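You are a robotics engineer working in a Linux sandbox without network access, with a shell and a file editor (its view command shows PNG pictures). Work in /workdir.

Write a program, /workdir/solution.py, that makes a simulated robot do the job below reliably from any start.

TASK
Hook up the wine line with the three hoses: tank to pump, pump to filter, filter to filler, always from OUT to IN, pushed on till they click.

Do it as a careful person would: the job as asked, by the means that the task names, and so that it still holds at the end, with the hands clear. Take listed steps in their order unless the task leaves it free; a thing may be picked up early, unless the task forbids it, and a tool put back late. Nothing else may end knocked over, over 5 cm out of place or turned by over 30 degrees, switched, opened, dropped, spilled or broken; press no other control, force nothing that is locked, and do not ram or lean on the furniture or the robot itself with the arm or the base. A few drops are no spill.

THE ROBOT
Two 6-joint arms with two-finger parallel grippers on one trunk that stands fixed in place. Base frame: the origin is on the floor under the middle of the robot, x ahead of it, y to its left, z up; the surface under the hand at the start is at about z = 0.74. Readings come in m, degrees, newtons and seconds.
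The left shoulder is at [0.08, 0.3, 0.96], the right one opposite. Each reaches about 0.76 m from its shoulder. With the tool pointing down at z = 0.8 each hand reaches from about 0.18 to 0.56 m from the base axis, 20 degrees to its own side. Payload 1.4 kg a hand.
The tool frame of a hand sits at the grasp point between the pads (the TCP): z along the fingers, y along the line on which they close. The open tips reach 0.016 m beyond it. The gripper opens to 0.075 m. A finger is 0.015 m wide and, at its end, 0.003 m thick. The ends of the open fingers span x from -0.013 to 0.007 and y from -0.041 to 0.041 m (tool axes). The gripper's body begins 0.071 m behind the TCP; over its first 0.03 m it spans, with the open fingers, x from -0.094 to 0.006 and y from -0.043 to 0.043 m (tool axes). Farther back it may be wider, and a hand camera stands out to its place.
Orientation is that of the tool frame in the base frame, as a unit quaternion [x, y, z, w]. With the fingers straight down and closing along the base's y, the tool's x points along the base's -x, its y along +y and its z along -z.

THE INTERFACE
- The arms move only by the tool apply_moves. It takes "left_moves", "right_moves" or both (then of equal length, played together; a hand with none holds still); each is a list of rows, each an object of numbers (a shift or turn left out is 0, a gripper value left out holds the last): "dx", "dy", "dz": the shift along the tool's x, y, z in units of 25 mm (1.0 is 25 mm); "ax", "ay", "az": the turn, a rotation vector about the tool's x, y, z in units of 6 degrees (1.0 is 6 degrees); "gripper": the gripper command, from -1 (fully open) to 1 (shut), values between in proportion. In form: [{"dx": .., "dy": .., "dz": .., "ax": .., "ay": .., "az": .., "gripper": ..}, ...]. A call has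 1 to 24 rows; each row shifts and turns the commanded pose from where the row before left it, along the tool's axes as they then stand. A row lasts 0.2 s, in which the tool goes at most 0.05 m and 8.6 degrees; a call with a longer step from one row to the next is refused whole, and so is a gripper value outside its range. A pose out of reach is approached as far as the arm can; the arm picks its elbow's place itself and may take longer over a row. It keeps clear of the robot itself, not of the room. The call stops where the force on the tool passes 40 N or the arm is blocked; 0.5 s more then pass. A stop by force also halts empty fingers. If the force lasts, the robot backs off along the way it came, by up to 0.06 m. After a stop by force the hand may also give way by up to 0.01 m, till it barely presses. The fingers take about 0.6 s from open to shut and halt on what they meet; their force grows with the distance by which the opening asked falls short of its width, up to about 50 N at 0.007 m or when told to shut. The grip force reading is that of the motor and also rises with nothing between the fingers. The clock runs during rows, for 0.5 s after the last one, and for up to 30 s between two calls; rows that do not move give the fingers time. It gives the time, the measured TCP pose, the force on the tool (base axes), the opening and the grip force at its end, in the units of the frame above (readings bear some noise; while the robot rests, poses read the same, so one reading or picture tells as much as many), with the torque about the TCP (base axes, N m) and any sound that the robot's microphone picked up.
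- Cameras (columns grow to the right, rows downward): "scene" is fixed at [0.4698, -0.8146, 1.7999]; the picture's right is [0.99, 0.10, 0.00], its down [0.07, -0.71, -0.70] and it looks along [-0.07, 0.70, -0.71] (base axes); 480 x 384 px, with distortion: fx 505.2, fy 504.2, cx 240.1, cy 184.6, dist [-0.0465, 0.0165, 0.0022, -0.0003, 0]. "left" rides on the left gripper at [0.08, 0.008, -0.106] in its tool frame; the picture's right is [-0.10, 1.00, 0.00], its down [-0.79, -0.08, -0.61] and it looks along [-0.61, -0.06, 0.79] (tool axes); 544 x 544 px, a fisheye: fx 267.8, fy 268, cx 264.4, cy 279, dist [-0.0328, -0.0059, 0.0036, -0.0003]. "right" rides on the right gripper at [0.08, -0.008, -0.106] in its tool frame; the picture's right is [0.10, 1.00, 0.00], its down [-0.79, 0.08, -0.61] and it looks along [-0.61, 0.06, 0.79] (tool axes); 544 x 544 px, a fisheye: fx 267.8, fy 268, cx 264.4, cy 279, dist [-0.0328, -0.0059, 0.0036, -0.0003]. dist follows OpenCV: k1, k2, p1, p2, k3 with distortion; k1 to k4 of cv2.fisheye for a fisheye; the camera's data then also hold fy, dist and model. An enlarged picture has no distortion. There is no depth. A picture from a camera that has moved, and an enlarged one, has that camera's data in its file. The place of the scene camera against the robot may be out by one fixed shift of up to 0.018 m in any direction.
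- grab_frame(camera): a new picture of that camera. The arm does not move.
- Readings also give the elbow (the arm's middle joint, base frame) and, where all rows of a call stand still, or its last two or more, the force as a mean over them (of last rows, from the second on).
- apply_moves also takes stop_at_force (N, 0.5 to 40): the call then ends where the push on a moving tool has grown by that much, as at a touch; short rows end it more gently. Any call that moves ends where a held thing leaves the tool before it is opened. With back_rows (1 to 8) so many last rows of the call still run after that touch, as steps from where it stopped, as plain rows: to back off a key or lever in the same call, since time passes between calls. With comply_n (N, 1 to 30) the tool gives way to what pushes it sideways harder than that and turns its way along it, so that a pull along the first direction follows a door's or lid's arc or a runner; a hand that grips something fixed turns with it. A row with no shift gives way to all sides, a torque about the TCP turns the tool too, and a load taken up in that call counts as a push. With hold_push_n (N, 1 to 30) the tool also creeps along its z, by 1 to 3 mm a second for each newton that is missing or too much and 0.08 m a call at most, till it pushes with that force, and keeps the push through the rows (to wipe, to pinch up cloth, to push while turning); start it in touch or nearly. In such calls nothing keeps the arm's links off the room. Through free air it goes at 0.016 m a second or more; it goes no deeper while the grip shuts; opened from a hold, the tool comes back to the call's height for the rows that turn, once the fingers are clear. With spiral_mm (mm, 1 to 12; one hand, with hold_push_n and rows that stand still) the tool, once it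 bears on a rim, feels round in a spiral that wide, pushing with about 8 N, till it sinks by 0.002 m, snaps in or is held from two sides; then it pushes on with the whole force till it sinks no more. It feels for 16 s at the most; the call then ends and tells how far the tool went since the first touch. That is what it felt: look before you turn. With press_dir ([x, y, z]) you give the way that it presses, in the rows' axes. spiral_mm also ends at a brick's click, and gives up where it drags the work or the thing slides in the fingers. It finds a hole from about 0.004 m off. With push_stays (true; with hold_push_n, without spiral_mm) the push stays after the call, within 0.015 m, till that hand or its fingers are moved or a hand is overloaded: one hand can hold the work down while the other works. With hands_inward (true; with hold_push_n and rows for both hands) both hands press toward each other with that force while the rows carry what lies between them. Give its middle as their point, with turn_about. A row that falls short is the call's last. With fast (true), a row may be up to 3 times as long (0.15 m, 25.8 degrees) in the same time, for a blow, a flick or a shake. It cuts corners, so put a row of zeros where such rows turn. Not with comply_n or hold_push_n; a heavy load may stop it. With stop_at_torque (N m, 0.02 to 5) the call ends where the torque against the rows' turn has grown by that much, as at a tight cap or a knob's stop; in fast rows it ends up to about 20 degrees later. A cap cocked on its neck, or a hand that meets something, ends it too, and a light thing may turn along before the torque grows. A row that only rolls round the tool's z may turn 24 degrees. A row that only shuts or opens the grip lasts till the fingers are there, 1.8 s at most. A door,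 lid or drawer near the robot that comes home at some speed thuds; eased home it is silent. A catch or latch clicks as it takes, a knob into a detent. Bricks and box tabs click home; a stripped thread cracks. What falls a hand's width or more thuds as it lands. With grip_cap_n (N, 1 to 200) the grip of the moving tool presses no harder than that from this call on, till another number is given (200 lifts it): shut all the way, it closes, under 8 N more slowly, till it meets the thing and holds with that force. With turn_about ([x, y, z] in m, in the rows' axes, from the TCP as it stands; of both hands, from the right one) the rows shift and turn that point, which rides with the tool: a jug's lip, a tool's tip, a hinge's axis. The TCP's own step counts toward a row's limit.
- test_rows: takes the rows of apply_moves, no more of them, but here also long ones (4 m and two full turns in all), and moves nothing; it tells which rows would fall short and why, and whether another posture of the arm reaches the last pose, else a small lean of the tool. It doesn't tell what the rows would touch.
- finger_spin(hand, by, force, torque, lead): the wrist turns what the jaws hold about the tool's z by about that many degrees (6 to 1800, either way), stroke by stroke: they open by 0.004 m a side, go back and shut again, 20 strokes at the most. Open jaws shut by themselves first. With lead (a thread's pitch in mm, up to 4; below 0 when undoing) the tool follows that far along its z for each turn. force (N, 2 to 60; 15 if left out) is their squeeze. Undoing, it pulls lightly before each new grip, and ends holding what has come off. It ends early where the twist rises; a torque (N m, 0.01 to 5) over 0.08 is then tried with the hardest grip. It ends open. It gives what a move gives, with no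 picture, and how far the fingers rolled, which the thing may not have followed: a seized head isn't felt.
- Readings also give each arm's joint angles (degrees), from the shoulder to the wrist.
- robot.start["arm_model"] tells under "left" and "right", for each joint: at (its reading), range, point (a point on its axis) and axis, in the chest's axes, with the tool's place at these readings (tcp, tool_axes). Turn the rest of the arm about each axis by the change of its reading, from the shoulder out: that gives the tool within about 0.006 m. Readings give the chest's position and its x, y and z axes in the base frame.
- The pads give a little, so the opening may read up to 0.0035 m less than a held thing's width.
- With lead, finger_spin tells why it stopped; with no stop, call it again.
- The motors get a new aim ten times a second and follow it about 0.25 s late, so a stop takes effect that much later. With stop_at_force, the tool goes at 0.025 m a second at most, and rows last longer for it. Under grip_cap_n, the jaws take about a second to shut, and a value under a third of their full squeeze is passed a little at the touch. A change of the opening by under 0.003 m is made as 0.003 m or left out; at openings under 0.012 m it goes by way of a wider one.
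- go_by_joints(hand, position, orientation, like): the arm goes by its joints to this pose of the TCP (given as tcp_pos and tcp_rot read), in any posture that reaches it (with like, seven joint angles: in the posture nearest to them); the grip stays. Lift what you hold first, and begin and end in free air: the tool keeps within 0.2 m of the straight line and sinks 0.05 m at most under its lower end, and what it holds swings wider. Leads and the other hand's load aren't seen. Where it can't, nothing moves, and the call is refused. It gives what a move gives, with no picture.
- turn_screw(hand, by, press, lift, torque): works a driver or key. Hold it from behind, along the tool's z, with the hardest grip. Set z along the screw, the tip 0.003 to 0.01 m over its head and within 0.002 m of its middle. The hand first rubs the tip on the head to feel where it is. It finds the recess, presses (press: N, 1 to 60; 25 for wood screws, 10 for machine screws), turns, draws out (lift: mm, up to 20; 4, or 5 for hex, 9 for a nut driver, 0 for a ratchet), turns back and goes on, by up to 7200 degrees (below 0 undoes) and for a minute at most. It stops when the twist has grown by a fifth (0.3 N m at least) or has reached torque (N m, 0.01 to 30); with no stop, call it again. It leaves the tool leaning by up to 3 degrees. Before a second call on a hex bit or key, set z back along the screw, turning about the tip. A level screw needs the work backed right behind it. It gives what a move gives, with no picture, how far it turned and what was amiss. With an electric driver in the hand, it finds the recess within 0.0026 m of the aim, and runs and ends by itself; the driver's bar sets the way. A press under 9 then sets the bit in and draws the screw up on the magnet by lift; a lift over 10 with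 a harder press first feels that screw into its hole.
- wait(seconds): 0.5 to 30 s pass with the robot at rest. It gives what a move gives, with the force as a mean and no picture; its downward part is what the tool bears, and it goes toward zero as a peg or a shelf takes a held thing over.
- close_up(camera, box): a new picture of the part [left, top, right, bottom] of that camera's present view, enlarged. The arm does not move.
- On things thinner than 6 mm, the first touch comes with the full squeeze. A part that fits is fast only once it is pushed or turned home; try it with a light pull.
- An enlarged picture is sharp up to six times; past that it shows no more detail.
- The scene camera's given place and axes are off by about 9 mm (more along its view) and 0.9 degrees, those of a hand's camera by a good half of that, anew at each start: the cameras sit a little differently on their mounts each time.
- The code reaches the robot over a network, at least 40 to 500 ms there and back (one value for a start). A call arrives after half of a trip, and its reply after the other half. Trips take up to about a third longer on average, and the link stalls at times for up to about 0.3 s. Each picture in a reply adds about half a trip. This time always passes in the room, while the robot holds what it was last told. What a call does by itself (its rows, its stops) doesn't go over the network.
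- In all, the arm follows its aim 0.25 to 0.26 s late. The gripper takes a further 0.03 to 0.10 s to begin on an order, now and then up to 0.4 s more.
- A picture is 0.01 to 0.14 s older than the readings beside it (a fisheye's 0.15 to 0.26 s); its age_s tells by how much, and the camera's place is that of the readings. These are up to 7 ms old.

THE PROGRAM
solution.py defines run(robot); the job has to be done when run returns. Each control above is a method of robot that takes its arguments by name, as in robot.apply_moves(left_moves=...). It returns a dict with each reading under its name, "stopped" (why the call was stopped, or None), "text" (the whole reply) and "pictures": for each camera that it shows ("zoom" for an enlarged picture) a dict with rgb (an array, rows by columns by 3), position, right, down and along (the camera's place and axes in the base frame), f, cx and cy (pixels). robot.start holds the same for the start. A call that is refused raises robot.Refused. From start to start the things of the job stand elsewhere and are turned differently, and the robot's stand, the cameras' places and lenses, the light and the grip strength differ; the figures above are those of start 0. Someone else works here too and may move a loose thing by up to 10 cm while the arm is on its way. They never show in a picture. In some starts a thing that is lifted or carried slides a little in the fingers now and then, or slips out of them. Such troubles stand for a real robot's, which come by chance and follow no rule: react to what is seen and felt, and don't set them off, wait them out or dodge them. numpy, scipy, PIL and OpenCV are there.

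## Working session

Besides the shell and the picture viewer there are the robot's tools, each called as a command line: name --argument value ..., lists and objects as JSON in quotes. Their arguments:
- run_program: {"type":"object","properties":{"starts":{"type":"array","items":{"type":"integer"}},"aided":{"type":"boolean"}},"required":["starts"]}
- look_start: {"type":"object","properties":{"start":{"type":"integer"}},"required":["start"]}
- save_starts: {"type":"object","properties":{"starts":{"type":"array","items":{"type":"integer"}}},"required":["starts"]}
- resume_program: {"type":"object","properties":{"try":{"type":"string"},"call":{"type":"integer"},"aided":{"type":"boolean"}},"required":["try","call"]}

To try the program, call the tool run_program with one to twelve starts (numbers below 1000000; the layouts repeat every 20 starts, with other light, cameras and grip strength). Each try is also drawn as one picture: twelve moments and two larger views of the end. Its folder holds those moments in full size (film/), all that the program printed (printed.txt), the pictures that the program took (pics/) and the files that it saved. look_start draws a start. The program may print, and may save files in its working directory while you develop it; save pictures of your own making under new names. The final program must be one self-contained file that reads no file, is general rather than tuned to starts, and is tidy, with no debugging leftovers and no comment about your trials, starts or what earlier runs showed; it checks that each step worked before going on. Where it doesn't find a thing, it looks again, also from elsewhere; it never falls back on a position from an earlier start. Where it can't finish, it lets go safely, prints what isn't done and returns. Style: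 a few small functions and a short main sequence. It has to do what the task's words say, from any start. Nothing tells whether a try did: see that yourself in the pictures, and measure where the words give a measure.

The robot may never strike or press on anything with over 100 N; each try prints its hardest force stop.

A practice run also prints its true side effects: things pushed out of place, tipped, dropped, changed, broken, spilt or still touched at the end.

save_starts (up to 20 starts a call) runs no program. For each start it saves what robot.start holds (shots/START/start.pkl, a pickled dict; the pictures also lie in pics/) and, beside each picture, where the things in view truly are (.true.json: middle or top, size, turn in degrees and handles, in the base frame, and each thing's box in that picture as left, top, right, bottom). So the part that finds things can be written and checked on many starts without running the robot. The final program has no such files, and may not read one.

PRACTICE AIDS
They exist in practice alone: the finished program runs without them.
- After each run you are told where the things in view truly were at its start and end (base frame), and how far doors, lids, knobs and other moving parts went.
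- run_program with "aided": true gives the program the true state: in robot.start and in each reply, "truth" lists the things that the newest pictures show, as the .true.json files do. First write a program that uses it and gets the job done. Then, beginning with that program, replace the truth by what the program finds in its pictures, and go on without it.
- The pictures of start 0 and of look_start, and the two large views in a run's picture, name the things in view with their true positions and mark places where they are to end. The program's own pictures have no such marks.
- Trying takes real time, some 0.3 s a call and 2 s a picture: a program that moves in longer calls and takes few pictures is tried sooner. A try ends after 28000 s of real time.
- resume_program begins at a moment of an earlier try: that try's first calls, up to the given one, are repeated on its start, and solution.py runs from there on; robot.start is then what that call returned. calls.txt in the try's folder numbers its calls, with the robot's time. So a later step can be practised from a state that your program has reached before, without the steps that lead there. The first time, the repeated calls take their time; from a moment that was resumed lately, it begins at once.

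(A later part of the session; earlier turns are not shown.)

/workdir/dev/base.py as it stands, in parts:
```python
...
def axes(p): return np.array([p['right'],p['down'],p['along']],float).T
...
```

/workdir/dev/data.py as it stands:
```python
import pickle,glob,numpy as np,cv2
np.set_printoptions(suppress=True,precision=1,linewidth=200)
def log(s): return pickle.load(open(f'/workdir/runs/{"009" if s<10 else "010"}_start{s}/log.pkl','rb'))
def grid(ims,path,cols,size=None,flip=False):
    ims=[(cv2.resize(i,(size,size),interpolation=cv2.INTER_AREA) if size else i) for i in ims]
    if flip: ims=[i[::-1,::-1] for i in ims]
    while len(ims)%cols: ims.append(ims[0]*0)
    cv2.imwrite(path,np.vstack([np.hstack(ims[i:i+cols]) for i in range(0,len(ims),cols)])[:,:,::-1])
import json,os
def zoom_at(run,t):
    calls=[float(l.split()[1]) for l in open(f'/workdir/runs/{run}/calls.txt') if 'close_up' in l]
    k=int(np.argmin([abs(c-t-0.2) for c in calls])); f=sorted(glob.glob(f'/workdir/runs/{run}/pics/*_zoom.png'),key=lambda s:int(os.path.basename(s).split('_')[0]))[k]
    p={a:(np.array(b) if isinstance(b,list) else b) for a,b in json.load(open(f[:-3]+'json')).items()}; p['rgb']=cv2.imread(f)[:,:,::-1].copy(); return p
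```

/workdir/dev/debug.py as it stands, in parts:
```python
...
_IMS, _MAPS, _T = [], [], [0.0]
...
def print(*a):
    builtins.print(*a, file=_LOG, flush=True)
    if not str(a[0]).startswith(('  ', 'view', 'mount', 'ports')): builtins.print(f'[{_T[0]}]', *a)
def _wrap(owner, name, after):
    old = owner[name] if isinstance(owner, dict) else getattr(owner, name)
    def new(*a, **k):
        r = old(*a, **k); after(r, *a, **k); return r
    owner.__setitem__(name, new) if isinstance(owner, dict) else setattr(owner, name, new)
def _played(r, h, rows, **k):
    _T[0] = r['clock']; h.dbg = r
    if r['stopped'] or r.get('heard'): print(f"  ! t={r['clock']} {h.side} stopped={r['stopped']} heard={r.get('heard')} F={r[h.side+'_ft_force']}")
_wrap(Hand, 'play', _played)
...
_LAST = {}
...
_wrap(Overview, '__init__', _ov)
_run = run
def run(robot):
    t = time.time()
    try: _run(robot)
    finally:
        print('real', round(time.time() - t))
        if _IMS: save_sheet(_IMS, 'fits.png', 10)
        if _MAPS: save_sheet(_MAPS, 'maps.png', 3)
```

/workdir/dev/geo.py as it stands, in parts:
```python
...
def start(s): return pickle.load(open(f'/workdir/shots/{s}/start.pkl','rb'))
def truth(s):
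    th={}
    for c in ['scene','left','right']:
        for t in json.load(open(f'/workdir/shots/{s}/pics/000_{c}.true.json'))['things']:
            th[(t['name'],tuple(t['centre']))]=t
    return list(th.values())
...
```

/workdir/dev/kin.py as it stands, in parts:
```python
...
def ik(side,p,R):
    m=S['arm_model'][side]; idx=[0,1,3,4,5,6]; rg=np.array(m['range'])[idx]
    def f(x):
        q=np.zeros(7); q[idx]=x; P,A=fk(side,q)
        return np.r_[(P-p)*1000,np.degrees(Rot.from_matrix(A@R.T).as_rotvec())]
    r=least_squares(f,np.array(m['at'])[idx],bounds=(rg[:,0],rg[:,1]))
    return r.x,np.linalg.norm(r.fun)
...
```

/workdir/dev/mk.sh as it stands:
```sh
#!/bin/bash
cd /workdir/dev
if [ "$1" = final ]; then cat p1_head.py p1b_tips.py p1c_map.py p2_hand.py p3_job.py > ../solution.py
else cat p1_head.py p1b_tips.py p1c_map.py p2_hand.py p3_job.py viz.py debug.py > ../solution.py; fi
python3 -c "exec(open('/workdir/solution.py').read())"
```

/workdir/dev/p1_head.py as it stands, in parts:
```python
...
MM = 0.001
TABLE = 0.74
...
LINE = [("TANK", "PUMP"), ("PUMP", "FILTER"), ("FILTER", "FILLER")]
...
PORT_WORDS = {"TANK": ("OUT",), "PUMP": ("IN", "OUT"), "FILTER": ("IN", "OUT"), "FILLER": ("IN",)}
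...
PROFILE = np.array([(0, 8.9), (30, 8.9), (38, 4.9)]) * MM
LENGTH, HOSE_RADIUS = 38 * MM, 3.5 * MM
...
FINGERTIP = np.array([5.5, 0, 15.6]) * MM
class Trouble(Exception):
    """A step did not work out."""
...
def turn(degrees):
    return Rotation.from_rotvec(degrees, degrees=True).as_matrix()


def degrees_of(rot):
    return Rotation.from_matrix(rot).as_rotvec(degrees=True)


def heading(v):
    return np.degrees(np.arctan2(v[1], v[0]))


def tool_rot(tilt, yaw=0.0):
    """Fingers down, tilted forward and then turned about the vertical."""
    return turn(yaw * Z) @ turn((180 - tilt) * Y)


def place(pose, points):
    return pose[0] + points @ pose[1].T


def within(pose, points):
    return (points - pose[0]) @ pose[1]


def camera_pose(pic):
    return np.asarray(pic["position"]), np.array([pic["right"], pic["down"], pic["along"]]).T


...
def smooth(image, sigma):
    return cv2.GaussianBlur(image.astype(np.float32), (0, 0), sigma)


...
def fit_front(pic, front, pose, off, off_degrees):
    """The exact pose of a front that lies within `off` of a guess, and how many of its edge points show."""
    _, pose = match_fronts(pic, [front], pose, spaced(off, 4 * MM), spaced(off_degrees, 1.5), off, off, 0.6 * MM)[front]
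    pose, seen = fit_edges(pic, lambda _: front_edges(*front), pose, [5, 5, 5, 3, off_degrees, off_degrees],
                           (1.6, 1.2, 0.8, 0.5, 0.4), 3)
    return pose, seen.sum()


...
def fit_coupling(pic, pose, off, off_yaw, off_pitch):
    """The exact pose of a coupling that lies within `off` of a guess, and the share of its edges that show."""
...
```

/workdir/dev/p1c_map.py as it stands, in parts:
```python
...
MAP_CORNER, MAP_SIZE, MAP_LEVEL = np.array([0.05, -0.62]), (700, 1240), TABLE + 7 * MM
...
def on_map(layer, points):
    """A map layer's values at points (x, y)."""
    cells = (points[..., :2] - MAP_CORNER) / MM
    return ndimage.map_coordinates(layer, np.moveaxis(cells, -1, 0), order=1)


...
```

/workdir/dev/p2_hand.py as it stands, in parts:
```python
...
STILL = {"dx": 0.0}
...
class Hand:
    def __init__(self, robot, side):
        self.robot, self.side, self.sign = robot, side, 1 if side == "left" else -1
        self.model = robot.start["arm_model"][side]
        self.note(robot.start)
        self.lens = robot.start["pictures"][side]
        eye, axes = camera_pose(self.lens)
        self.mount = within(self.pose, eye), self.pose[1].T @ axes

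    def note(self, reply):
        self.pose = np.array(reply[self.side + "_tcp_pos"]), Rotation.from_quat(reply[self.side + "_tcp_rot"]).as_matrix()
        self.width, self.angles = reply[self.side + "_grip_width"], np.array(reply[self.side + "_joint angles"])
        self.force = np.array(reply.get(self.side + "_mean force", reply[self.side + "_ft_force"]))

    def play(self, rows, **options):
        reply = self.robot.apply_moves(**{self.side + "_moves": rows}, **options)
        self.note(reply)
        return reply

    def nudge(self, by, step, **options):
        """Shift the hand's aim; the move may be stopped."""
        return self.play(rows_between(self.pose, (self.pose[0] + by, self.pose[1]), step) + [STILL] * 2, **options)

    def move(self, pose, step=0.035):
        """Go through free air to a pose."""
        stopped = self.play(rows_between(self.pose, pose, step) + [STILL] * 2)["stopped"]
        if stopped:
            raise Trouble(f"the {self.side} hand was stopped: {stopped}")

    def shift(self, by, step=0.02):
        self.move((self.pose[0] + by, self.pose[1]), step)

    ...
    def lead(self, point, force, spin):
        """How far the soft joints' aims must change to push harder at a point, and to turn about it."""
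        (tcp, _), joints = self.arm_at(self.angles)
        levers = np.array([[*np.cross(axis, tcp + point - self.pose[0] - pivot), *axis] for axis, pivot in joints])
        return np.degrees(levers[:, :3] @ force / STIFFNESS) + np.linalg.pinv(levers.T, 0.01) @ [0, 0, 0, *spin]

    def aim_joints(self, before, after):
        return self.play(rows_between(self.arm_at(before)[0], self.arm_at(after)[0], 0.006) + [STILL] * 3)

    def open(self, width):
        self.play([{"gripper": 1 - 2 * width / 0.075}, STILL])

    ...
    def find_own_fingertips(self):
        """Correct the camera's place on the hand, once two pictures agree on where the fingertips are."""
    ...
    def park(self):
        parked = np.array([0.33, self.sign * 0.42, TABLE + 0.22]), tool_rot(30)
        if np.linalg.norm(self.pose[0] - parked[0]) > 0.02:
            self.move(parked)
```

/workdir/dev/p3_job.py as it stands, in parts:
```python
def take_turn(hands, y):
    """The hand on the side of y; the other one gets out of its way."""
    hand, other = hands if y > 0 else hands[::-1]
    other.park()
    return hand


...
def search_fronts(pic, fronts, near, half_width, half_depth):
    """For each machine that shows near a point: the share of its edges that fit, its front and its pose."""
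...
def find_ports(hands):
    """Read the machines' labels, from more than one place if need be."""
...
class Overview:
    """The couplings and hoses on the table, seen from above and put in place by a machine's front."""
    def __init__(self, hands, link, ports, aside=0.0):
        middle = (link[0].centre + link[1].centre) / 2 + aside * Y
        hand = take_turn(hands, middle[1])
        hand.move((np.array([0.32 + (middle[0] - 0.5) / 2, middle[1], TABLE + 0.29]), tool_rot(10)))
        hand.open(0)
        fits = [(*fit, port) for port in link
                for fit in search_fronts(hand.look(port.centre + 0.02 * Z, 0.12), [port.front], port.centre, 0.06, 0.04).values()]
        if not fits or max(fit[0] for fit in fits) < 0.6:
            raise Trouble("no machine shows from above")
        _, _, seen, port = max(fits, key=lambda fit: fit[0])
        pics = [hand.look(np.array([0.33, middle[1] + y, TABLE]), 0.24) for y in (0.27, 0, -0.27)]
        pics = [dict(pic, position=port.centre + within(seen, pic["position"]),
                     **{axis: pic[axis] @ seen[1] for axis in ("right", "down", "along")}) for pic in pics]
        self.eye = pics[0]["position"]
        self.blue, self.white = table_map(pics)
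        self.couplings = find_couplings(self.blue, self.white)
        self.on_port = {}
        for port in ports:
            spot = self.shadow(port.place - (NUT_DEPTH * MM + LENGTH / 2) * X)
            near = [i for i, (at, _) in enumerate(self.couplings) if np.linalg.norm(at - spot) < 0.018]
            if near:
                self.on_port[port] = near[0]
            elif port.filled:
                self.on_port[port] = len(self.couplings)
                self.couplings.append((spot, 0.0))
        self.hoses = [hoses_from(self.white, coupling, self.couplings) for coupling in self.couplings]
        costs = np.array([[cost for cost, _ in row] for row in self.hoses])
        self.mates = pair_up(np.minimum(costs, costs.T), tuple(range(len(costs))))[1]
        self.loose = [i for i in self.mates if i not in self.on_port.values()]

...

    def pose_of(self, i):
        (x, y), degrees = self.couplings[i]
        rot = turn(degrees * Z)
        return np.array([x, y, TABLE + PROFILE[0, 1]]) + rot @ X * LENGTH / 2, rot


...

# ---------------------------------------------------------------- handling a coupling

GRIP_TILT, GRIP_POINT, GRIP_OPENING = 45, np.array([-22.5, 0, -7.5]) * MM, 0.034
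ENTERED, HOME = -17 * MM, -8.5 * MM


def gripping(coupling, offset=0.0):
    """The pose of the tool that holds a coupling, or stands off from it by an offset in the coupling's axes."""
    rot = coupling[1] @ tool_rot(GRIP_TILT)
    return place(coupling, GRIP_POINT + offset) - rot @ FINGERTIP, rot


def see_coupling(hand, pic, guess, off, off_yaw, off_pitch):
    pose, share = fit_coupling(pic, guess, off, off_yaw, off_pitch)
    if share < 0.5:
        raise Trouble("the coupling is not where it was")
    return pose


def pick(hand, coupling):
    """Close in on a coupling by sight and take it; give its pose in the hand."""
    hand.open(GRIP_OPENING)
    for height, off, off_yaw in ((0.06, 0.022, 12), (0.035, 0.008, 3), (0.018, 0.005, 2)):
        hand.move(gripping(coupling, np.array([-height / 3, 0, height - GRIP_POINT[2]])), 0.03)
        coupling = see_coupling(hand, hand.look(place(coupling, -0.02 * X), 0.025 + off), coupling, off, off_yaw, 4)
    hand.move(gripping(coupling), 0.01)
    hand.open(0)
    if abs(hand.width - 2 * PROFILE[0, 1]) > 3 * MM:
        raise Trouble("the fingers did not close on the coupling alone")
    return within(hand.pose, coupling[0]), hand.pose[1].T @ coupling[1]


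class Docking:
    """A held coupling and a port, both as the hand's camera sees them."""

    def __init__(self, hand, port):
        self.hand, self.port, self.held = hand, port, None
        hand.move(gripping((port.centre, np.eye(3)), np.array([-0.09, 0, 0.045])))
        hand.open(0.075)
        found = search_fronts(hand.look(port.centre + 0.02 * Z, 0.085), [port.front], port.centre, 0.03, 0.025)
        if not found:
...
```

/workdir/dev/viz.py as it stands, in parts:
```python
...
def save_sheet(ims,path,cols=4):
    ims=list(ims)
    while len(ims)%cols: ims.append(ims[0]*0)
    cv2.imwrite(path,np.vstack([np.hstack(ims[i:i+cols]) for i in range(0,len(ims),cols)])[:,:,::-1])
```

```bash
cd /workdir/dev; cat kin.py; python3 -c "
import numpy as np; print(np.load('faces.npy').round(3))"; grep -h "^ports" ../runs/012_start1/log.txt
```

```text
from geo import *
from scipy.optimize import least_squares
def tool_rot(tilt, yaw=0.0):
    return (Rot.from_euler('z', yaw, degrees=True) * Rot.from_euler('y', 180 - tilt, degrees=True)).as_matrix()
S=start(0)
def fk(side,q,full=False):
    m=S['arm_model'][side]; R=np.eye(3); t=np.zeros(3); pts=[]
    for i in range(7):
        a=np.array(m['axis'][i]); p=np.array(m['point'][i])
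        pts.append(R@p+t+[0,0,.96])
        Ri=Rot.from_rotvec(a*np.radians(q[i]-m['at'][i])).as_matrix()
        t=R@(p-Ri@p)+t; R=R@Ri
    P=R@m['tcp']+t+[0,0,.96]; A=R@np.array(m['tool_axes']).T
    return (P,A,pts) if full else (P,A)
def ik(side,p,R):
    m=S['arm_model'][side]; idx=[0,1,3,4,5,6]; rg=np.array(m['range'])[idx]
    def f(x):
        q=np.zeros(7); q[idx]=x; P,A=fk(side,q)
        return np.r_[(P-p)*1000,np.degrees(Rot.from_matrix(A@R.T).as_rotvec())]
    r=least_squares(f,np.array(m['at'])[idx],bounds=(rg[:,0],rg[:,1]))
    return r.x,np.linalg.norm(r.fun)
if __name__=='__main__':
    np.set_printoptions(suppress=True,precision=0,linewidth=200)
    for tilt in (30,40,45):
        print('tilt',tilt)
        for s in range(20):
            for t in truth(s):
                if t['name']!='hose coupling': continue
                p=np.array(t['centre'])+[0,0,.008]; side='left' if p[1]>0 else 'right'
                q,e=ik(side,p,tool_rot(tilt,t['yaw']+90))
                if e>0.5 or (p[0]<0.345 and tilt==40): print(s,side,p*1000,t['yaw']+90,q,round(e,1))
    for y in (0.45,0.3,0.1,0,-0.1):
        for x in (0.48,0.6):
            print(x,y,*ik('left',np.array([x,y,0.8]),tool_rot(42,0)))
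[[[[158.25 145.   118.25]
   [158.   145.25 118.25]
   [157.75 145.   118.  ]
   ...
   [129.75 114.    92.  ]
   [130.5  114.5   93.25]
   [131.5  115.75  94.75]]

  [[156.5  143.5  116.75]
   [156.25 143.5  116.75]
   [156.   143.5  116.25]
   ...
   [126.25 110.5   89.  ]
   [127.25 111.25  90.  ]
   [128.   112.    91.25]]

  [[155.5  142.5  115.75]
   [155.   142.5  115.75]
   [154.75 142.   115.  ]
   ...
   [123.5  108.25  86.5 ]
   [123.75 108.5   87.  ]
   [125.   109.25  88.  ]]

  ...

  [[122.5   99.5   63.25]
   [122.25  99.75  63.  ]
   [122.25  99.75  63.  ]
   ...
   [ 89.5   70.25  46.25]
   [ 89.75  70.25  46.25]
   [ 89.75  70.    46.  ]]

  [[122.25  99.25  63.  ]
   [122.25  99.25  62.75]
   [122.    99.5   62.75]
   ...
   [ 89.75  70.25  46.25]
   [ 89.5   70.25  46.25]
   [ 89.5   70.25  46.  ]]

  [[122.    98.75  62.5 ]
   [122.    98.75  62.5 ]
   [121.75  98.5   62.25]
   ...
   [ 89.75  70.5   46.5 ]
   [ 89.5   70.5   46.  ]
   [ 89.75  70.5   46.25]]]


 [[[129.25  92.5   76.5 ]
   [129.5   93.    76.75]
   [129.25  92.75  76.5 ]
   ...
   [110.5   67.5   54.25]
   [111.    68.    54.5 ]
   [111.5   68.75  55.  ]]

  [[126.75  89.    73.75]
   [126.75  89.    73.5 ]
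   [127.    89.25  73.75]
   ...
   [105.75  61.75  48.75]
   [106.25  62.25  49.  ]
   [107.    62.5   49.  ]]

  [[124.25  86.    70.5 ]
   [124.5   85.75  70.5 ]
   [124.5   85.75  70.25]
   ...
   [100.75  55.75  42.75]
   [101.25  56.    43.25]
   [101.25  56.    43.  ]]

  ...

  [[ 84.5   17.5    9.  ]
   [ 84.75  17.5    8.75]
   [ 84.5   17.75   9.  ]
   ...
   [ 88.    13.25   5.5 ]
   [ 88.    13.     5.25]
   [ 88.    12.5    5.25]]

  [[ 84.5   17.75   9.  ]
   [ 84.5   17.75   9.25]
   [ 84.75  17.75   9.25]
   ...
   [ 88.25  13.     5.25]
   [ 87.75  13.     5.  ]
   [ 88.    13.     5.25]]

  [[ 84.25  18.     9.  ]
   [ 84.5   18.     9.  ]
   [ 84.75  18.     9.25]
   ...
   [ 88.    13.25   5.  ]
   [ 87.75  12.75   5.  ]
   [ 88.    12.75   5.  ]]]


 [[[195.25 186.75 161.75]
   [196.   187.   162.25]
   [196.25 187.   162.5 ]
   ...
   [185.   176.   148.25]
   [185.   176.25 148.5 ]
   [184.5  175.75 148.5 ]]

  [[195.75 187.75 162.5 ]
   [196.25 187.75 163.  ]
   [196.75 187.75 163.  ]
   ...
   [185.5  176.75 149.  ]
   [185.5  176.5  149.25]
   [185.   176.   148.75]]

  [[197.   188.5  163.5 ]
   [197.25 188.5  164.  ]
   [197.75 189.25 164.25]
   ...
   [186.75 177.5  149.75]
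   [186.5  177.25 149.75]
   [186.   177.   149.75]]

  ...

  [[142.5  129.   100.75]
   [141.5  127.75  99.25]
   [140.5  126.75  98.25]
   ...
   [168.5  151.25 114.25]
   [168.   151.25 114.25]
   [168.   151.5  114.  ]]

  [[142.75 128.75 100.75]
   [141.5  128.    99.75]
   [140.5  126.5   98.25]
   ...
   [168.25 151.25 114.  ]
   [168.   151.   114.  ]
   [167.75 151.   113.75]]

  [[142.75 129.   101.5 ]
   [141.75 128.   100.25]
   [140.25 126.5   98.25]
   ...
   [167.75 151.   113.75]
   [167.5  150.5  113.75]
   [167.5  150.75 113.75]]]


 [[[165.   148.5  115.  ]
   [164.5  148.5  115.  ]
   [164.   148.5  115.5 ]
   ...
   [185.   163.5  124.  ]
   [185.   164.5  124.5 ]
   [185.5  165.   125.  ]]

  [[164.5  148.5  115.5 ]
   [164.5  148.5  115.5 ]
   [164.5  149.   115.  ]
   ...
   [186.   165.   125.5 ]
   [186.   165.5  125.5 ]
   [186.5  166.   126.  ]]

  [[164.5  149.   115.5 ]
   [164.5  149.   116.  ]
   [164.   149.5  116.  ]
   ...
   [186.5  166.5  126.  ]
   [187.   166.5  126.  ]
   [187.   167.5  126.5 ]]

  ...

  [[134.5  123.    91.5 ]
   [134.5  122.5   91.  ]
   [134.5  122.5   91.  ]
   ...
   [174.   152.5  109.  ]
   [173.5  152.   108.5 ]
   [173.   152.   108.5 ]]

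  [[134.   122.    91.  ]
   [134.   122.    90.5 ]
   [134.   121.5   90.5 ]
   ...
   [173.5  152.   109.  ]
   [173.   151.5  108.5 ]
   [173.5  151.5  108.5 ]]

  [[134.   121.5   90.5 ]
   [133.5  121.5   90.  ]
   [133.5  121.    90.  ]
   ...
   [173.5  152.5  109.  ]
   [173.5  151.5  108.5 ]
   [173.   151.   108.5 ]]]]
ports {'TANK OUT': [512, 263], 'PUMP OUT': [512, 103], 'PUMP IN': [512, 37], 'FILTER IN': [509, -118], 'FILTER OUT': [509, -184], 'FILLER IN': [512, -355]}
```

```bash
cd /workdir/dev; cat > t11.py <<'E'
import kin, geo, pickle, os
from data import *
exec(''.join(open(f).read() for f in 'p1_head.py p1b_tips.py p1c_map.py p2_hand.py p3_job.py'.split()))
from multiprocessing import Pool
def one(s):
    L=log(s); known={}
    fronts = [(name, words) for name in PORT_WORDS for words in permutations(PORT_WORDS[name])]
    for side,sg in (('left',1),('right',-1)):
        for i,y in enumerate((0.33,0.10)):
            e=L[side,'front%d'%i]
            for name,(share,front,pose) in search_fronts(e['pic'],fronts,np.array([0.55,sg*y,0.79]),0.16,0.12).items():
                if share>known.get(name,(0.8,))[0]: known[name]=share,(e['pose'][0]+within(pose,2*pose[0]-e['pose'][0]))[:2]
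    return {k:v[1] for k,v in known.items()}
if not os.path.exists('faces.pkl'): pickle.dump(Pool(4).map(one,range(20)),open('faces.pkl','wb'))
F=pickle.load(open('faces.pkl','rb'))
for s in range(20):
    out=[]
    for t in geo.truth(s):
        if t['name']!='hose coupling': continue
        rot=turn((t['yaw']+90)*Z); c=np.array(t['centre'])+rot@X*0.019,rot
        tool=gripping(c); corners=place(tool,np.array([[-.094,-.043,-.071],[-.094,.043,-.071]]))
        gap=min(f[0]-corners[:,0].max() for f in F[s].values() if abs(f[1]-tool[0][1])<0.14)
        res=[max(kin.ik(side,*gripping(c,o))[1] for o in (0.0,np.array([-.02,0,.067]))) for side in ('left','right')]
        own=res[0] if c[0][1]>0 else res[1]
        if gap<0.02 or own>0.5 or tool[0][0]<0.31: out.append(f"({c[0][0]*1000:.0f},{c[0][1]*1000:.0f},{t['yaw']+90:.0f}) gap {gap*1000:.0f} ik {res[0]:.0f}/{res[1]:.0f}")
    print(s,[(int(F[s][k][0]*1000),int(F[s][k][1]*1000)) for k in PORT_WORDS if k in F[s]],out)
E
nproc; python3 t11.py
```

```text
2
0 [(508, 428), (507, 224), (517, -2), (515, -206)] []
1 [(517, 263), (519, 59), (512, -154), (514, -358)] ['(336,117,26) gap 177 ik 0/0']
2 [(562, 417), (559, 214), (561, -4), (564, -223)] []
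3 [(515, 309), (515, 107), (515, -107), (516, -310)] ['(485,-362,32) gap 20 ik 74/0']
4 [(555, 265), (571, 62), (569, -158), (569, -360)] []
5 [(506, 266), (507, 62), (507, -151), (508, -355)] ['(518,156,27) gap -19 ik 0/0', '(490,-46,30) gap 7 ik 0/0']
6 [(556, 312), (557, 110), (560, -104), (560, -305)] ['(582,-206,24) gap -27 ik 34/0']
7 [(507, 420), (503, 216), (506, -2), (509, -207)] []
8 [(523, 217), (517, 14), (515, -204), (518, -409)] []
9 [(507, 360), (505, 156), (508, -42), (507, -245)] []
10 [(519, 213), (522, 9), (511, -210), (512, -414)] ['(527,127,19) gap -8 ik 0/0']
11 [(565, 272), (567, 70), (562, -155), (562, -358)] []
12 [(510, 364), (508, 161), (515, -55), (514, -258)] ['(496,270,9) gap 19 ik 0/16', '(515,58,-29) gap -15 ik 0/0']
13 [(516, 277), (518, 73), (512, -149), (511, -353)] []
14 [(565, 270), (568, 68), (563, -164), (563, -367)] ['(572,360,-21) gap -9 ik 0/95']
15 [(559, 221), (563, 16), (560, -204), (560, -406)] []
16 [(562, 420), (557, 216), (561, -2), (560, -201)] []
17 [(559, 419), (554, 215), (558, -2), (564, -200)] []
18 [(524, 323), (522, 121), (517, -103), (514, -306)] []
19 [(506, 264), (509, 60), (516, -156), (516, -361)] []
```

```bash
cd /workdir/dev; cp p3_job.py old_p3_v1.py; python3 - <<'E'
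s=open('p2_hand.py').read()
s=s.replace('''        self.model = robot.start["arm_model"][side]
''','''        self.model, self.clicked = robot.start["arm_model"][side], False
''')
s=s.replace('''        self.force = np.array(reply.get(self.side + "_mean force", reply[self.side + "_ft_force"]))
''','''        self.force = np.array(reply.get(self.side + "_mean force", reply[self.side + "_ft_force"]))
        self.clicked |= "snap" in str(reply.get("heard"))
''')
s=s.replace('''        reply = self.robot.apply_moves(**{self.side + "_moves": rows}, **options)
''','''        try:
            reply = self.robot.apply_moves(**{self.side + "_moves": rows}, **options)
        except self.robot.Refused as refusal:
            raise Trouble(f"a move of the {self.side} hand was refused: {refusal}")
''')
s=s.replace('''    def nudge(self, by, step, **options):''','''    def nudge(self, by, step):''').replace(", step) + [STILL] * 2, **options)",", step) + [STILL] * 2)")
open('p2_hand.py','w').write(s)

s=open('p1_head.py').read()
s=s.replace('''def camera_pose(pic):''','''def attached(pose, relative):
    return place(pose, relative[0]), pose[1] @ relative[1]


def seen_from(pose, other):
    return within(pose, other[0]), pose[1].T @ other[1]


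def camera_pose(pic):''')
open('p1_head.py','w').write(s)

s=open('p3_job.py').read()
head=s[:s.index('# ---------------------------------------------------------------- handling a coupling')]
head=head.replace('''        self.eye = pics[0]["position"]
''','''        self.eye, self.ports = pics[0]["position"], ports
''')
head=head.replace('''    def pose_of(self, i):
        (x, y), degrees = self.couplings[i]
        rot = turn(degrees * Z)
        return np.array([x, y, TABLE + PROFILE[0, 1]]) + rot @ X * LENGTH / 2, rot
''','''    def pose_of(self, end):
        return lying(*self.couplings[end], LENGTH / 2)

    def hose_of(self, end):
        return self.hoses[end][self.mates[end]][1]

    def hindrance(self, end, grips):
        """For each place to grip this hose: how much is in the hand's way. Under 1 it is free."""
        own = np.zeros(MAP_SIZE, np.uint8)
        for points, width in ((self.hose_of(end), 14), (place(self.pose_of(end), np.outer([-6, -32], X * MM)), 25)):
            cv2.polylines(own, [((points[:, :2] - MAP_CORNER) / MM)[:, ::-1].round().astype(np.int32)], False, 1, width)
        others = smooth(np.maximum(self.white, self.blue) * (1 - own), 2.5)
        fingers = np.array(list(product(range(-36, -9, 4), range(-24, 25, 4), [0]))) * MM
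        return np.array([on_map(others, place(grip, fingers)).max() / 0.3
                         + max(0, 0.03 - room(gripping(grip), self.ports)) / 0.004 for grip in grips])

    def way_out(self, end):
        """Where to take a hemmed-in coupling's hose, seen from the coupling, and how to shift it to free it."""
        coupling, hose = self.pose_of(end), self.hose_of(end)
        grips = [lying(hose[i], heading(hose[i - 2] - hose[i + 2]), -GRIP_POINT[0]) for i in range(2, 12)]
        grip = grips[np.argmin(self.hindrance(end, grips) + 0.1 * np.arange(len(grips)))]
        shifts = np.array(list(product(range(-12, 5), range(-7, 8), [0]))) * 0.01
        shifts = shifts[(np.linalg.norm(shifts, axis=1) > 0.025) & (coupling[0][0] + shifts[:, 0] > 0.34)]
        costs = sum(self.hindrance(end, [(coupling[0] + shift + margin, coupling[1]) for shift in shifts])
                    for margin in (0.01 * (X + Y), 0.01 * (X - Y)))
        return seen_from(coupling, grip), shifts[np.argmin(costs + np.linalg.norm(shifts * [1, 1.5, 0], axis=1) / 0.05)]


def lying(point, degrees, ahead):
    """The pose of a coupling on the table whose mouth is so far ahead of a point (x, y)."""
    rot = turn(degrees * Z)
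    return np.array([*point, TABLE + PROFILE[0, 1]]) + rot @ X * ahead, rot
''')
tail='''# ---------------------------------------------------------------- handling a coupling

GRIP_TILT, GRIP_POINT, GRIP_OPENING = 45, np.array([-23.5, 0, -7.8]) * MM, 0.033
HAND_OUTLINE = np.array([(x, side * y, z) for x, y, z in ((-94, 43, -71), (-13, 22, 16), (100, 25, -106))
                         for side in (-1, 1)]) * MM
ENTERED, HOME, BORE = -17 * MM, -9.5 * MM, 0.5 * MM * Z


def gripping(coupling, offset=0.0):
    """The pose of the tool that holds a coupling, or stands off from it by an offset in the coupling's axes."""
    rot = coupling[1] @ tool_rot(GRIP_TILT)
    return place(coupling, GRIP_POINT + offset) - rot @ FINGERTIP, rot


def room(tool, ports):
    """How far a hand at this pose stays short of the machines and of what is plugged on them."""
    front = place(tool, HAND_OUTLINE)[:, 0].max()
    return min(port.place[0] - front - 0.05 * (port.filled and abs(port.place[1] - tool[0][1]) < 0.05) for port in ports)


def see_coupling(pic, guess, offs, off_yaw, off_pitch):
    """The coupling nearest to a guess, looked for ever farther from it."""
    best = None, 0.5
    for off in offs:
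        best = max(best, fit_coupling(pic, guess, off, off_yaw, off_pitch), key=lambda fit: fit[1])
        if best[1] > 0.75:
            break
    if best[0] is None:
        raise Trouble("the coupling is not where it was")
    return best[0]


def close_in(hand, coupling, grip=(np.zeros(3), np.eye(3))):
    """Bring the open fingers, by sight, round a coupling or a place on its hose; give the coupling's pose."""
    hand.open(GRIP_OPENING)
    for height, offs, off_yaw in ((0.075, (0.012, 0.024), 12), (0.04, (0.008,), 3), (0.024, (0.005,), 2)):
        hand.move(gripping(attached(coupling, grip), height * (Z - X / 3)), 0.03)
        coupling = see_coupling(hand.look(place(coupling, -0.02 * X), 0.025 + offs[-1]), coupling, offs, off_yaw, 4)
    goal = gripping(attached(coupling, grip))
    hand.move(goal, 0.01)
    if np.linalg.norm(hand.pose[0] - goal[0]) > 1.5 * MM:
        hand.move(goal)
    if np.linalg.norm(hand.pose[0] - goal[0]) > 6 * MM:
        raise Trouble("the fingers do not get round the coupling")
    return coupling


def pick(hand, coupling):
    """Take a coupling; give its pose in the hand."""
    coupling = close_in(hand, coupling)
    hand.open(0)
    if abs(hand.width - 2 * PROFILE[0, 1]) > 2.5 * MM:
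        raise Trouble("the fingers did not close on the coupling alone")
    return seen_from(hand.pose, coupling)


def draw_clear(hand, coupling, grip, shift):
    """Shift a coupling over the table by its hose."""
    close_in(hand, coupling, (grip[0] - 1.5 * MM * Z, grip[1]))
    hand.open(0.004)
    hand.shift(0.3 * shift + 0.012 * Z, 0.01)
    hand.shift(0.7 * shift, 0.01)
    hand.shift(-0.008 * Z)
    let_go(hand)


def let_go(hand):
    hand.open(GRIP_OPENING)
    hand.nudge(hand.pose[1] @ (0.035 * X - 0.06 * Z) * [0.5, 0.5, 0] + 0.06 * Z, 0.015)


class Docking:
    """A port, and the coupling for it, as a hand's camera sees them."""

    def __init__(self, hand, port):
        self.hand, self.port, self.held = hand, port, None
        hand.move(gripping((port.place, np.eye(3)), np.array([-0.09, 0, 0.05])))
        hand.open(0.075)
        found = search_fronts(hand.look(port.centre + 0.02 * Z, 0.085), [port.front], port.centre, 0.03, 0.025)
        if not found:
            raise Trouble(f"{port} does not show")
        self.front = found[port.front[0]][2]

    def occupant(self):
        """The pose of the coupling that is on the port, if any, and how far its mouth is from the nipple's foot."""
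        guess = place(self.front, self.port.offset + HOME * X), self.front[1]
        pic = self.hand.look(place(guess, -0.015 * X), 0.04)
        coupling, share = fit_coupling(pic, guess, 0.008, 1, 4)
        eye, mouth = (within(self.front, point) - self.port.offset - BORE for point in (pic["position"], coupling[0]))
        if share < 0.6 or np.linalg.norm(mouth[1:]) > 5 * MM:
            return None, -np.inf
        return coupling, (mouth + (mouth - eye) * mouth[2] / (eye[2] - mouth[2]))[0]

    def coupling(self):
        return attached(self.hand.pose, self.held)

    def mouth(self):
        """Where the held coupling's mouth is, from the foot of the nipple."""
        return within(self.front, self.coupling()[0]) - self.port.offset - BORE

    def look(self, off):
        hand = self.hand
        if hand.width < 0.014:
            raise Trouble("the coupling slipped out")
        pic = hand.look(place(self.front, self.port.offset + 0.012 * Z), 0.056)
        front, count = fit_front(pic, self.port.front, self.front, off, 1)
        if count < 80:
            raise Trouble(f"lost sight of {self.port}")
        self.front = place(front, self.port.offset) - self.front[1] @ self.port.offset, self.front[1]
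        self.held = seen_from(hand.pose, see_coupling(pic, self.coupling(), (0.006, 0.012), 1, 8))

    def steer(self, mouth, step=0.015):
        """Bring the mouth to a place before the port, and the coupling in line with the nipple."""
        at, rot = self.coupling()
        spin = self.front[1] @ rot.T
        self.hand.move((at + mouth - self.mouth() - spin @ (at - self.hand.pose[0]), spin @ self.hand.pose[1]), step)

    def carry(self):
        back = min(0, -0.075 - self.mouth()[0])
        self.hand.shift(np.array([back / 2, 0, 0.015]), 0.01)
        self.hand.shift(np.array([back / 2, 0, 0.05]))
        self.steer(np.array([-0.075, 0, 0.022]), 0.025)
        self.steer(np.array([-0.055, 0, 0]))
        self.look(0.012)

    def line_up(self):
        for stand_off in (0.035, 0.025, 0.024, 0.024, 0.024):
            if within(self.held, HAND_OUTLINE)[:, 0].max() > -1 * MM:
                raise Trouble("the coupling has slid too far in the fingers")
            self.steer(-stand_off * X)
            self.look(0.006)
            if stand_off < 0.03 and np.linalg.norm(self.mouth()[1:]) < 1.5 * MM:
                return

    def enter(self):
        """Feel for the nipple; tell whether the coupling has slid onto it."""
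        self.hand.clicked = False
        self.hand.play([STILL] * 4, hold_push_n=8, spiral_mm=3, press_dir=(X @ self.hand.pose[1]).tolist())
        self.look(0.006)
        return self.mouth()[0] > ENTERED and np.linalg.norm(self.mouth()[1:]) < 3 * MM

    def push(self):
        """Push ever harder along the nipple till it clicks, then take the load off. Tell whether it is home."""
        hand, aim = self.hand, self.hand.angles
        for _ in range(25):
            if hand.clicked or np.linalg.norm(hand.force) > 34 or self.mouth()[0] > 2 * MM or hand.width < 0.014:
                break
            at, rot = self.coupling()
            more = 3.5 * X + (hand.force - 1.5 * Z) * [0, 0.6, 0.6]
            before, aim = aim, aim + hand.lead(at, self.front[1] @ more, 0.4 * degrees_of(self.front[1] @ rot.T))
            if hand.aim_joints(before, aim)["stopped"]:
                aim = hand.angles
        for _ in range(2):
            before, aim = aim, hand.angles
            hand.aim_joints(before, aim)
        self.look(0.006)
        return self.mouth()[0] > (HOME - 2 * MM if hand.clicked else HOME)

    def plug(self):
        for _ in range(3):
            self.line_up()
            if self.enter() and self.push():
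                return let_go(self.hand)
            self.hand.shift((-0.028 - self.mouth()[0]) * X, 0.004)
            self.look(0.006)
        raise Trouble("no click")


def lay_down(hand, port):
    """Put a coupling that is still in the fingers back on the table, and clear the hand."""
    if 0.003 < hand.width < GRIP_OPENING - 0.005 and hand.pose[0][2] > TABLE + 0.035:
        hand.nudge(min(0, port.place[0] - 0.13 - hand.pose[0][0]) * X, 0.01)
        hand.nudge((TABLE + 0.032 - hand.pose[0][2]) * Z, 0.01)
    let_go(hand)


# ---------------------------------------------------------------- the job

def choose_end(view, link, port):
    """The free end of the hose on the link's other port, or else the nearest end of a free hose."""
    other = link[port is link[0]]
    if other.filled:
        ends = [view.mates.get(view.on_port[other])]
    else:
        way = np.sign(port.place[1] - other.place[1])
        ends = sorted((end for end in view.loose if view.mates[end] in view.loose), key=lambda i: -way * view.couplings[i][0][1])
    if not ends or ends[0] not in view.loose:
        raise Trouble("no coupling for it in sight")
    return ends[0]


def fetch(hands, link, port, ports, attempt):
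    """Bring the right coupling to an empty port and push it on; one that is hemmed in is only drawn clear."""
    view = Overview(hands, link, ports, (0, 0.04, -0.04)[attempt % 3])
    end = choose_end(view, link, port)
    coupling = view.pose_of(end)
    hand = take_turn(hands, coupling[0][1] + port.place[1])
    docking = Docking(hand, port)
    hemmed_in = view.hindrance(end, [coupling])[0] > 1 and attempt % 3 < 2
    try:
        if hemmed_in or room(gripping(coupling), ports) < 0.02 or attempt % 4 == 3:
            return draw_clear(hand, coupling, *view.way_out(end))
        docking.held = pick(hand, coupling)
        docking.carry()
        docking.plug()
    except Trouble:
        lay_down(hand, port)
        raise


def inspect(hands, port):
    """Tell whether a coupling is home on a port; one that is only half on is pushed home first."""
    hand = take_turn(hands, port.place[1])
    docking = Docking(hand, port)
    coupling, depth = docking.occupant()
    if coupling is None or depth > HOME:
        return coupling is not None
    try:
        docking.held, hand.clicked = pick(hand, coupling), False
        docking.look(0.012)
        if docking.mouth()[0] > ENTERED and docking.push():
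            let_go(hand)
        else:
            docking.plug()
        return True
    except Trouble:
        lay_down(hand, port)
        raise


def hook_up(hands, link, port, ports):
    """Work at a port till its coupling is seen to be home; tell whether it was so from the first."""
    for attempt in range(10):
        try:
            port.filled = inspect(hands, port)
            if port.filled:
                return attempt == 0
            fetch(hands, link, port, ports, attempt)
        except Trouble as trouble:
            print(f"{port}: {trouble}")
    raise Trouble(f"{port} could not be hooked up")


def run(robot):
    hands, ports = (Hand(robot, "left"), Hand(robot, "right")), {}
    try:
        for hand in hands:
            hand.find_own_fingertips()
        ports = find_ports(hands)
        links = [(ports[source, "OUT"], ports[sink, "IN"]) for source, sink in LINE]
        for _ in range(3):
            if all([hook_up(hands, link, port, ports.values()) for link in links for port in link]):
                break
        print("The line is hooked up.")
    except Trouble as trouble:
        print(f"Not done: {trouble}. Still open:", ", ".join(str(p) for p in ports.values() if not p.filled) or "all ports")
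    for hand in hands:
        hand.park()
'''
open('p3_job.py','w').write(head+tail)

s=open('debug.py').read()
s=s.replace("_run = run","""_wrap(Docking, 'occupant', lambda r, d: print(f'  occupant t={_T[0]} {d.port} depth {r[1] * 1000:.1f} share {_LAST["share"]:.2f}'))
_wrap(Overview, 'way_out', lambda r, v, end: print(f'way_out {end} grip', r[0][0] * 1000, degrees_of(r[0][1]), 'shift', r[1] * 1000))
_wrap(globals(), 'choose_end', lambda r, v, link, port: print(f'  end {r} for {port} hindrance', v.hindrance(r, [v.pose_of(r)]), 'room', round(room(gripping(v.pose_of(r)), v.ports) * 1000)))
_wrap(globals(), 'close_in', lambda r, h, c, g=(np.zeros(3), np.eye(3)): print('  closed in, off by', (h.pose[0] - gripping(attached(r, g))[0]) * 1000, 'F', h.force))
_FS = []
_wrap(Hand, 'aim_joints', lambda r, h, *a: _FS.append(h.force.round().astype(int).tolist()))
_wrap(Docking, 'push', lambda r, d: (print(f'  push {d.port} {r} clicked={d.hand.clicked}', str(_FS).replace(' ', '')), _FS.clear()))
_run = run""")
s=s.replace("    if r['stopped'] or r.get('heard'): print","    if (r['stopped'] and 'sank' not in r['stopped']) or r.get('heard'): print")
s=s.replace("if _IMS: save_sheet(_IMS, 'fits.png', 10)","for k in range(0, len(_IMS), 40): save_sheet(_IMS[k:k + 40], f'fits{k // 40}.png', 8)")
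open('debug.py','w').write(s)
E
./mk.sh; cat viz.py; grep -n "let_go" -A3 p3_job.py | sed -n 1,12p
```

```text
def overlay(pic,pts,seen=None,crop=True,size=480,text=''):
    k=3; im=cv2.resize(pic['rgb'],None,fx=k,fy=k,interpolation=cv2.INTER_CUBIC); q=project(pic,pts)*k+1
    lo,hi=q.min(0),q.max(0); c=(lo+hi)/2; h=max(hi-lo)*0.62 if crop else 272*k
    if not crop: c=np.array([272.*k]*2)
    M=np.array([[-size/2/h,0,size/2+c[0]*size/2/h],[0,-size/2/h,size/2+c[1]*size/2/h]])
    im=cv2.warpAffine(cv2.GaussianBlur(im,(0,0),max(h/size,.3)),M,(size,size)); q=q@M[:,:2].T+M[:,2]
    for i,a in enumerate(q):
        cv2.circle(im,tuple((a*16).astype(int)),12,(0,255,0) if seen is None or seen[i] else (255,0,255),-1,cv2.LINE_AA,4)
    cv2.putText(im,text,(3,16),0,0.5,(255,255,0),1,cv2.LINE_AA)
    return im
def save_sheet(ims,path,cols=4):
    ims=list(ims)
    while len(ims)%cols: ims.append(ims[0]*0)
    cv2.imwrite(path,np.vstack([np.hstack(ims[i:i+cols]) for i in range(0,len(ims),cols)])[:,:,::-1])
205:    let_go(hand)
206-
207-
208:def let_go(hand):
209-    hand.open(GRIP_OPENING)
210-    hand.nudge(hand.pose[1] @ (0.035 * X - 0.06 * Z) * [0.5, 0.5, 0] + 0.06 * Z, 0.015)
211-
--
304:                return let_go(self.hand)
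305-            self.hand.shift((-0.028 - self.mouth()[0]) * X, 0.004)
306-            self.look(0.006)
307-        raise Trouble("no click")
```

```bash
cd /workdir/dev; sed -i 's/hand.nudge(hand.pose\[1\] @ (0.035 \* X - 0.06 \* Z) \* \[0.5, 0.5, 0\] + 0.06 \* Z, 0.015)/hand.nudge(hand.pose[1][:, 2] * [-0.05, -0.05, 0] + 0.06 * Z, 0.015)/' p3_job.py; ./mk.sh
```

```text
(no output)
```

run_program --starts '[1,5,0,13]'

```text
start 1: the program ran to its end; ended at 698 s after 430 calls; force stops 2, the hardest at 40 N; side effects: none; picture: runs/018_start1/film.png
truly, at the start (base frame, m): wine hose middle [0.315, 0.252, 0.745]; hose coupling middle [0.433, 0.326, 0.749], turned -95.0 degrees; hose coupling middle [0.418, 0.157, 0.749], turned -95.0 degrees; wine hose middle [0.257, -0.017, 0.744]; hose coupling middle [0.319, 0.109, 0.749], turned -64.0 degrees; hose coupling middle [0.395, -0.043, 0.749], turned -64.0 degrees; wine hose middle [0.236, -0.248, 0.744]; hose coupling middle [0.355, -0.176, 0.749], turned -96.0 degrees; hose coupling middle [0.338, -0.344, 0.749], turned -96.0 degrees
truly, at the end (base frame, m): wine hose middle [0.383, 0.15, 0.783]; hose coupling middle [0.484, 0.27, 0.79], turned -90.0 degrees; hose coupling middle [0.484, 0.032, 0.79], turned -90.0 degrees; wine hose middle [0.382, -0.012, 0.766]; hose coupling middle [0.485, 0.098, 0.79], turned -90.0 degrees; hose coupling middle [0.484, -0.122, 0.79], turned -90.0 degrees; wine hose middle [0.376, -0.273, 0.767]; hose coupling middle [0.484, -0.188, 0.79], turned -89.0 degrees; hose coupling middle [0.485, -0.36, 0.791], turned -91.0 degrees
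[307.0] PUMP OUT: PUMP OUT does not show
[310.0] PUMP OUT: PUMP OUT does not show
[312.9] PUMP OUT: PUMP OUT does not show
[315.8] PUMP OUT: PUMP OUT does not show
[318.7] PUMP OUT: PUMP OUT does not show
[458.9] FILTER OUT: the right hand was stopped: stopped in row 5 (right hand): the held thing left the tool; the commanded pose is now the measured one
[481.2] way_out 1 grip [-38.5   0.    0. ] [0. 0. 0.] shift [20. 20.  0.]
[493.1] FILTER OUT: the fingers do not get round the coupling
[695.0] The line is hooked up.
[698.2] real 941

start 5: the program ran to its end; ended at 635 s after 371 calls; force stops 1, the hardest at 40 N; side effects: none; picture: runs/018_start5/film.png
truly, at the start (base frame, m): wine hose middle [0.361, 0.178, 0.745]; hose coupling middle [0.425, 0.299, 0.749], turned -63.0 degrees; hose coupling middle [0.501, 0.147, 0.749], turned -63.0 degrees; wine hose middle [0.328, -0.023, 0.745]; hose coupling middle [0.389, 0.093, 0.749], turned -60.0 degrees; hose coupling middle [0.474, -0.055, 0.749], turned -60.0 degrees; wine hose middle [0.261, -0.213, 0.745]; hose coupling middle [0.345, -0.101, 0.749], turned -74.0 degrees; hose coupling middle [0.392, -0.265, 0.749], turned -74.0 degrees
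truly, at the end (base frame, m): wine hose middle [0.384, 0.156, 0.765]; hose coupling middle [0.484, 0.27, 0.79], turned -90.0 degrees; hose coupling middle [0.485, 0.032, 0.79], turned -91.0 degrees; wine hose middle [0.328, -0.023, 0.745]; hose coupling middle [0.389, 0.093, 0.749], turned -60.0 degrees; hose coupling middle [0.474, -0.055, 0.749], turned -60.0 degrees; wine hose middle [0.261, -0.213, 0.745]; hose coupling middle [0.345, -0.101, 0.749], turned -74.0 degrees; hose coupling middle [0.392, -0.265, 0.749], turned -74.0 degrees
[157.7] way_out 1 grip [-54.7  -2.9   0. ] [ 0.   0.  -8.7] shift [-60.  30.   0.]
[290.5] way_out 3 grip [-70.6  -0.8   0. ] [ 0.   0.  -8.8] shift [30. 10.  0.]
[298.6] PUMP OUT: the coupling is not where it was
[325.5] way_out 3 grip [-70.2   3.6   0. ] [  0.   0. -10.] shift [ 0. 30.  0.]
[333.2] PUMP OUT: the coupling is not where it was
[372.1] PUMP OUT: the coupling is not where it was
[400.8] way_out 3 grip [-70.6  -0.8   0. ] [ 0.   0.  -8.8] shift [-10.  30.   0.]
[408.5] PUMP OUT: the coupling is not where it was
[435.1] way_out 3 grip [-70.5   0.9   0. ] [ 0.   0.  -6.2] shift [30. 10.  0.]
[444.2] PUMP OUT: the coupling is not where it was
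[485.9] PUMP OUT: the coupling is not where it was
[515.9] way_out 3 grip [-54.5   0.8   0. ] [  0.   0. -10.] shift [30. 10.  0.]
[523.3] PUMP OUT: the coupling is not where it was
[552.3] way_out 3 grip [-62.6  -1.7   0. ] [ 0.   0.  -7.5] shift [-10.  30.   0.]
[559.8] PUMP OUT: the coupling is not where it was
[600.4] PUMP OUT: the coupling is not where it was
[627.2] way_out 3 grip [-54.6  -1.4   0. ] [ 0.  0. -5.] shift [30. 10.  0.]
[634.4] PUMP OUT: the coupling is not where it was
[634.4] Not done: PUMP OUT could not be hooked up. Still open: FILTER IN, FILTER OUT, PUMP OUT, FILLER IN
[635.3] real 738

start 0: the program ran to its end; ended at 1166 s after 607 calls; force stops 5, the hardest at 53 N; side effects: none; picture: runs/018_start0/film.png
truly, at the start (base frame, m): wine hose middle [0.351, 0.334, 0.746]; hose coupling middle [0.465, 0.394, 0.749], turned -94.0 degrees; hose coupling middle [0.455, 0.225, 0.749], turned -94.0 degrees; wine hose middle [0.302, 0.107, 0.745]; hose coupling middle [0.371, 0.229, 0.749], turned -67.0 degrees; hose coupling middle [0.439, 0.072, 0.749], turned -67.0 degrees; wine hose middle [0.262, -0.163, 0.745]; hose coupling middle [0.37, -0.073, 0.749], turned -87.0 degrees; hose coupling middle [0.377, -0.243, 0.749], turned -87.0 degrees
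truly, at the end (base frame, m): wine hose middle [0.394, 0.326, 0.767]; hose coupling middle [0.482, 0.42, 0.79], turned -90.0 degrees; hose coupling middle [0.484, 0.182, 0.79], turned -90.0 degrees; wine hose middle [0.382, 0.141, 0.768]; hose coupling middle [0.485, 0.248, 0.79], turned -90.0 degrees; hose coupling middle [0.485, 0.028, 0.79], turned -90.0 degrees; wine hose middle [0.376, -0.124, 0.766]; hose coupling middle [0.485, -0.038, 0.79], turned -89.0 degrees; hose coupling middle [0.484, -0.21, 0.79], turned -90.0 degrees
[109.9] way_out 2 grip [-30.5  -0.5   0. ] [ 0.   0.  -1.2] shift [-30. -10.   0.]
[219.9] TANK OUT: the coupling has slid too far in the fingers
[479.1] way_out 1 grip [-54.5   0.    0. ] [ 0.  0. -0.] shift [ 10. -30.   0.]
[494.7] PUMP OUT: the fingers do not get round the coupling
[520.1] way_out 3 grip [-46.5   0.    0. ] [ 0.  0. -0.] shift [ 10. -30.   0.]
[534.9] PUMP OUT: the fingers do not get round the coupling
[611.8] PUMP OUT: the coupling is not where it was
[635.7] way_out 3 grip [-30.5   0.    0. ] [ 0.  0. -0.] shift [-30. -20.   0.]
[655.2] PUMP OUT: the left hand was stopped: stopped in row 2 (left hand): the force on the tool passed its limit at 53 N (the readings are from after the stop); the commanded pose is now the measured one
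[679.1] way_out 2 grip [-30.5   0.    0. ] [ 0.  0. -0.] shift [-30. -20.   0.]
[914.5] way_out 1 grip [-38.5  -0.    0. ] [ 0.  0. -0.] shift [  0. -30.   0.]
[929.1] FILTER OUT: the fingers do not get round the coupling
[1160.5] The line is hooked up.
[1165.3] real 1476

start 13: the program ran to its end; ended at 659 s after 360 calls; force stops 1, the hardest at 40 N; side effects: none; picture: runs/018_start13/film.png
truly, at the start (base frame, m): wine hose middle [0.28, 0.11, 0.745]; hose coupling middle [0.343, 0.235, 0.749], turned -64.0 degrees; hose coupling middle [0.417, 0.082, 0.749], turned -64.0 degrees; wine hose middle [0.294, -0.093, 0.745]; hose coupling middle [0.373, 0.023, 0.749], turned -72.0 degrees; hose coupling middle [0.426, -0.139, 0.749], turned -72.0 degrees; wine hose middle [0.253, -0.318, 0.744]; hose coupling middle [0.33, -0.202, 0.749], turned -71.0 degrees; hose coupling middle [0.386, -0.362, 0.749], turned -71.0 degrees
truly, at the end (base frame, m): wine hose middle [0.384, 0.152, 0.765]; hose coupling middle [0.484, 0.27, 0.79], turned -90.0 degrees; hose coupling middle [0.485, 0.032, 0.79], turned -90.0 degrees; wine hose middle [0.381, -0.01, 0.766]; hose coupling middle [0.484, 0.098, 0.79], turned -91.0 degrees; hose coupling middle [0.484, -0.122, 0.79], turned -90.0 degrees; wine hose middle [0.253, -0.318, 0.744]; hose coupling middle [0.33, -0.202, 0.749], turned -71.0 degrees; hose coupling middle [0.386, -0.362, 0.749], turned -71.0 degrees
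[284.9] PUMP OUT: the coupling has slid too far in the fingers
[398.0] FILTER IN: no coupling for it in sight
[416.2] FILTER IN: no coupling for it in sight
[436.1] FILTER IN: no coupling for it in sight
[456.7] FILTER IN: no coupling for it in sight
[477.1] FILTER IN: no coupling for it in sight
[496.8] FILTER IN: no coupling for it in sight
[516.7] FILTER IN: no coupling for it in sight
[536.6] FILTER IN: no coupling for it in sight
[555.5] FILTER IN: no coupling for it in sight
[655.2] Not done: FILTER IN could not be hooked up. Still open: FILTER IN, FILTER OUT, FILLER IN
[658.5] real 826
```

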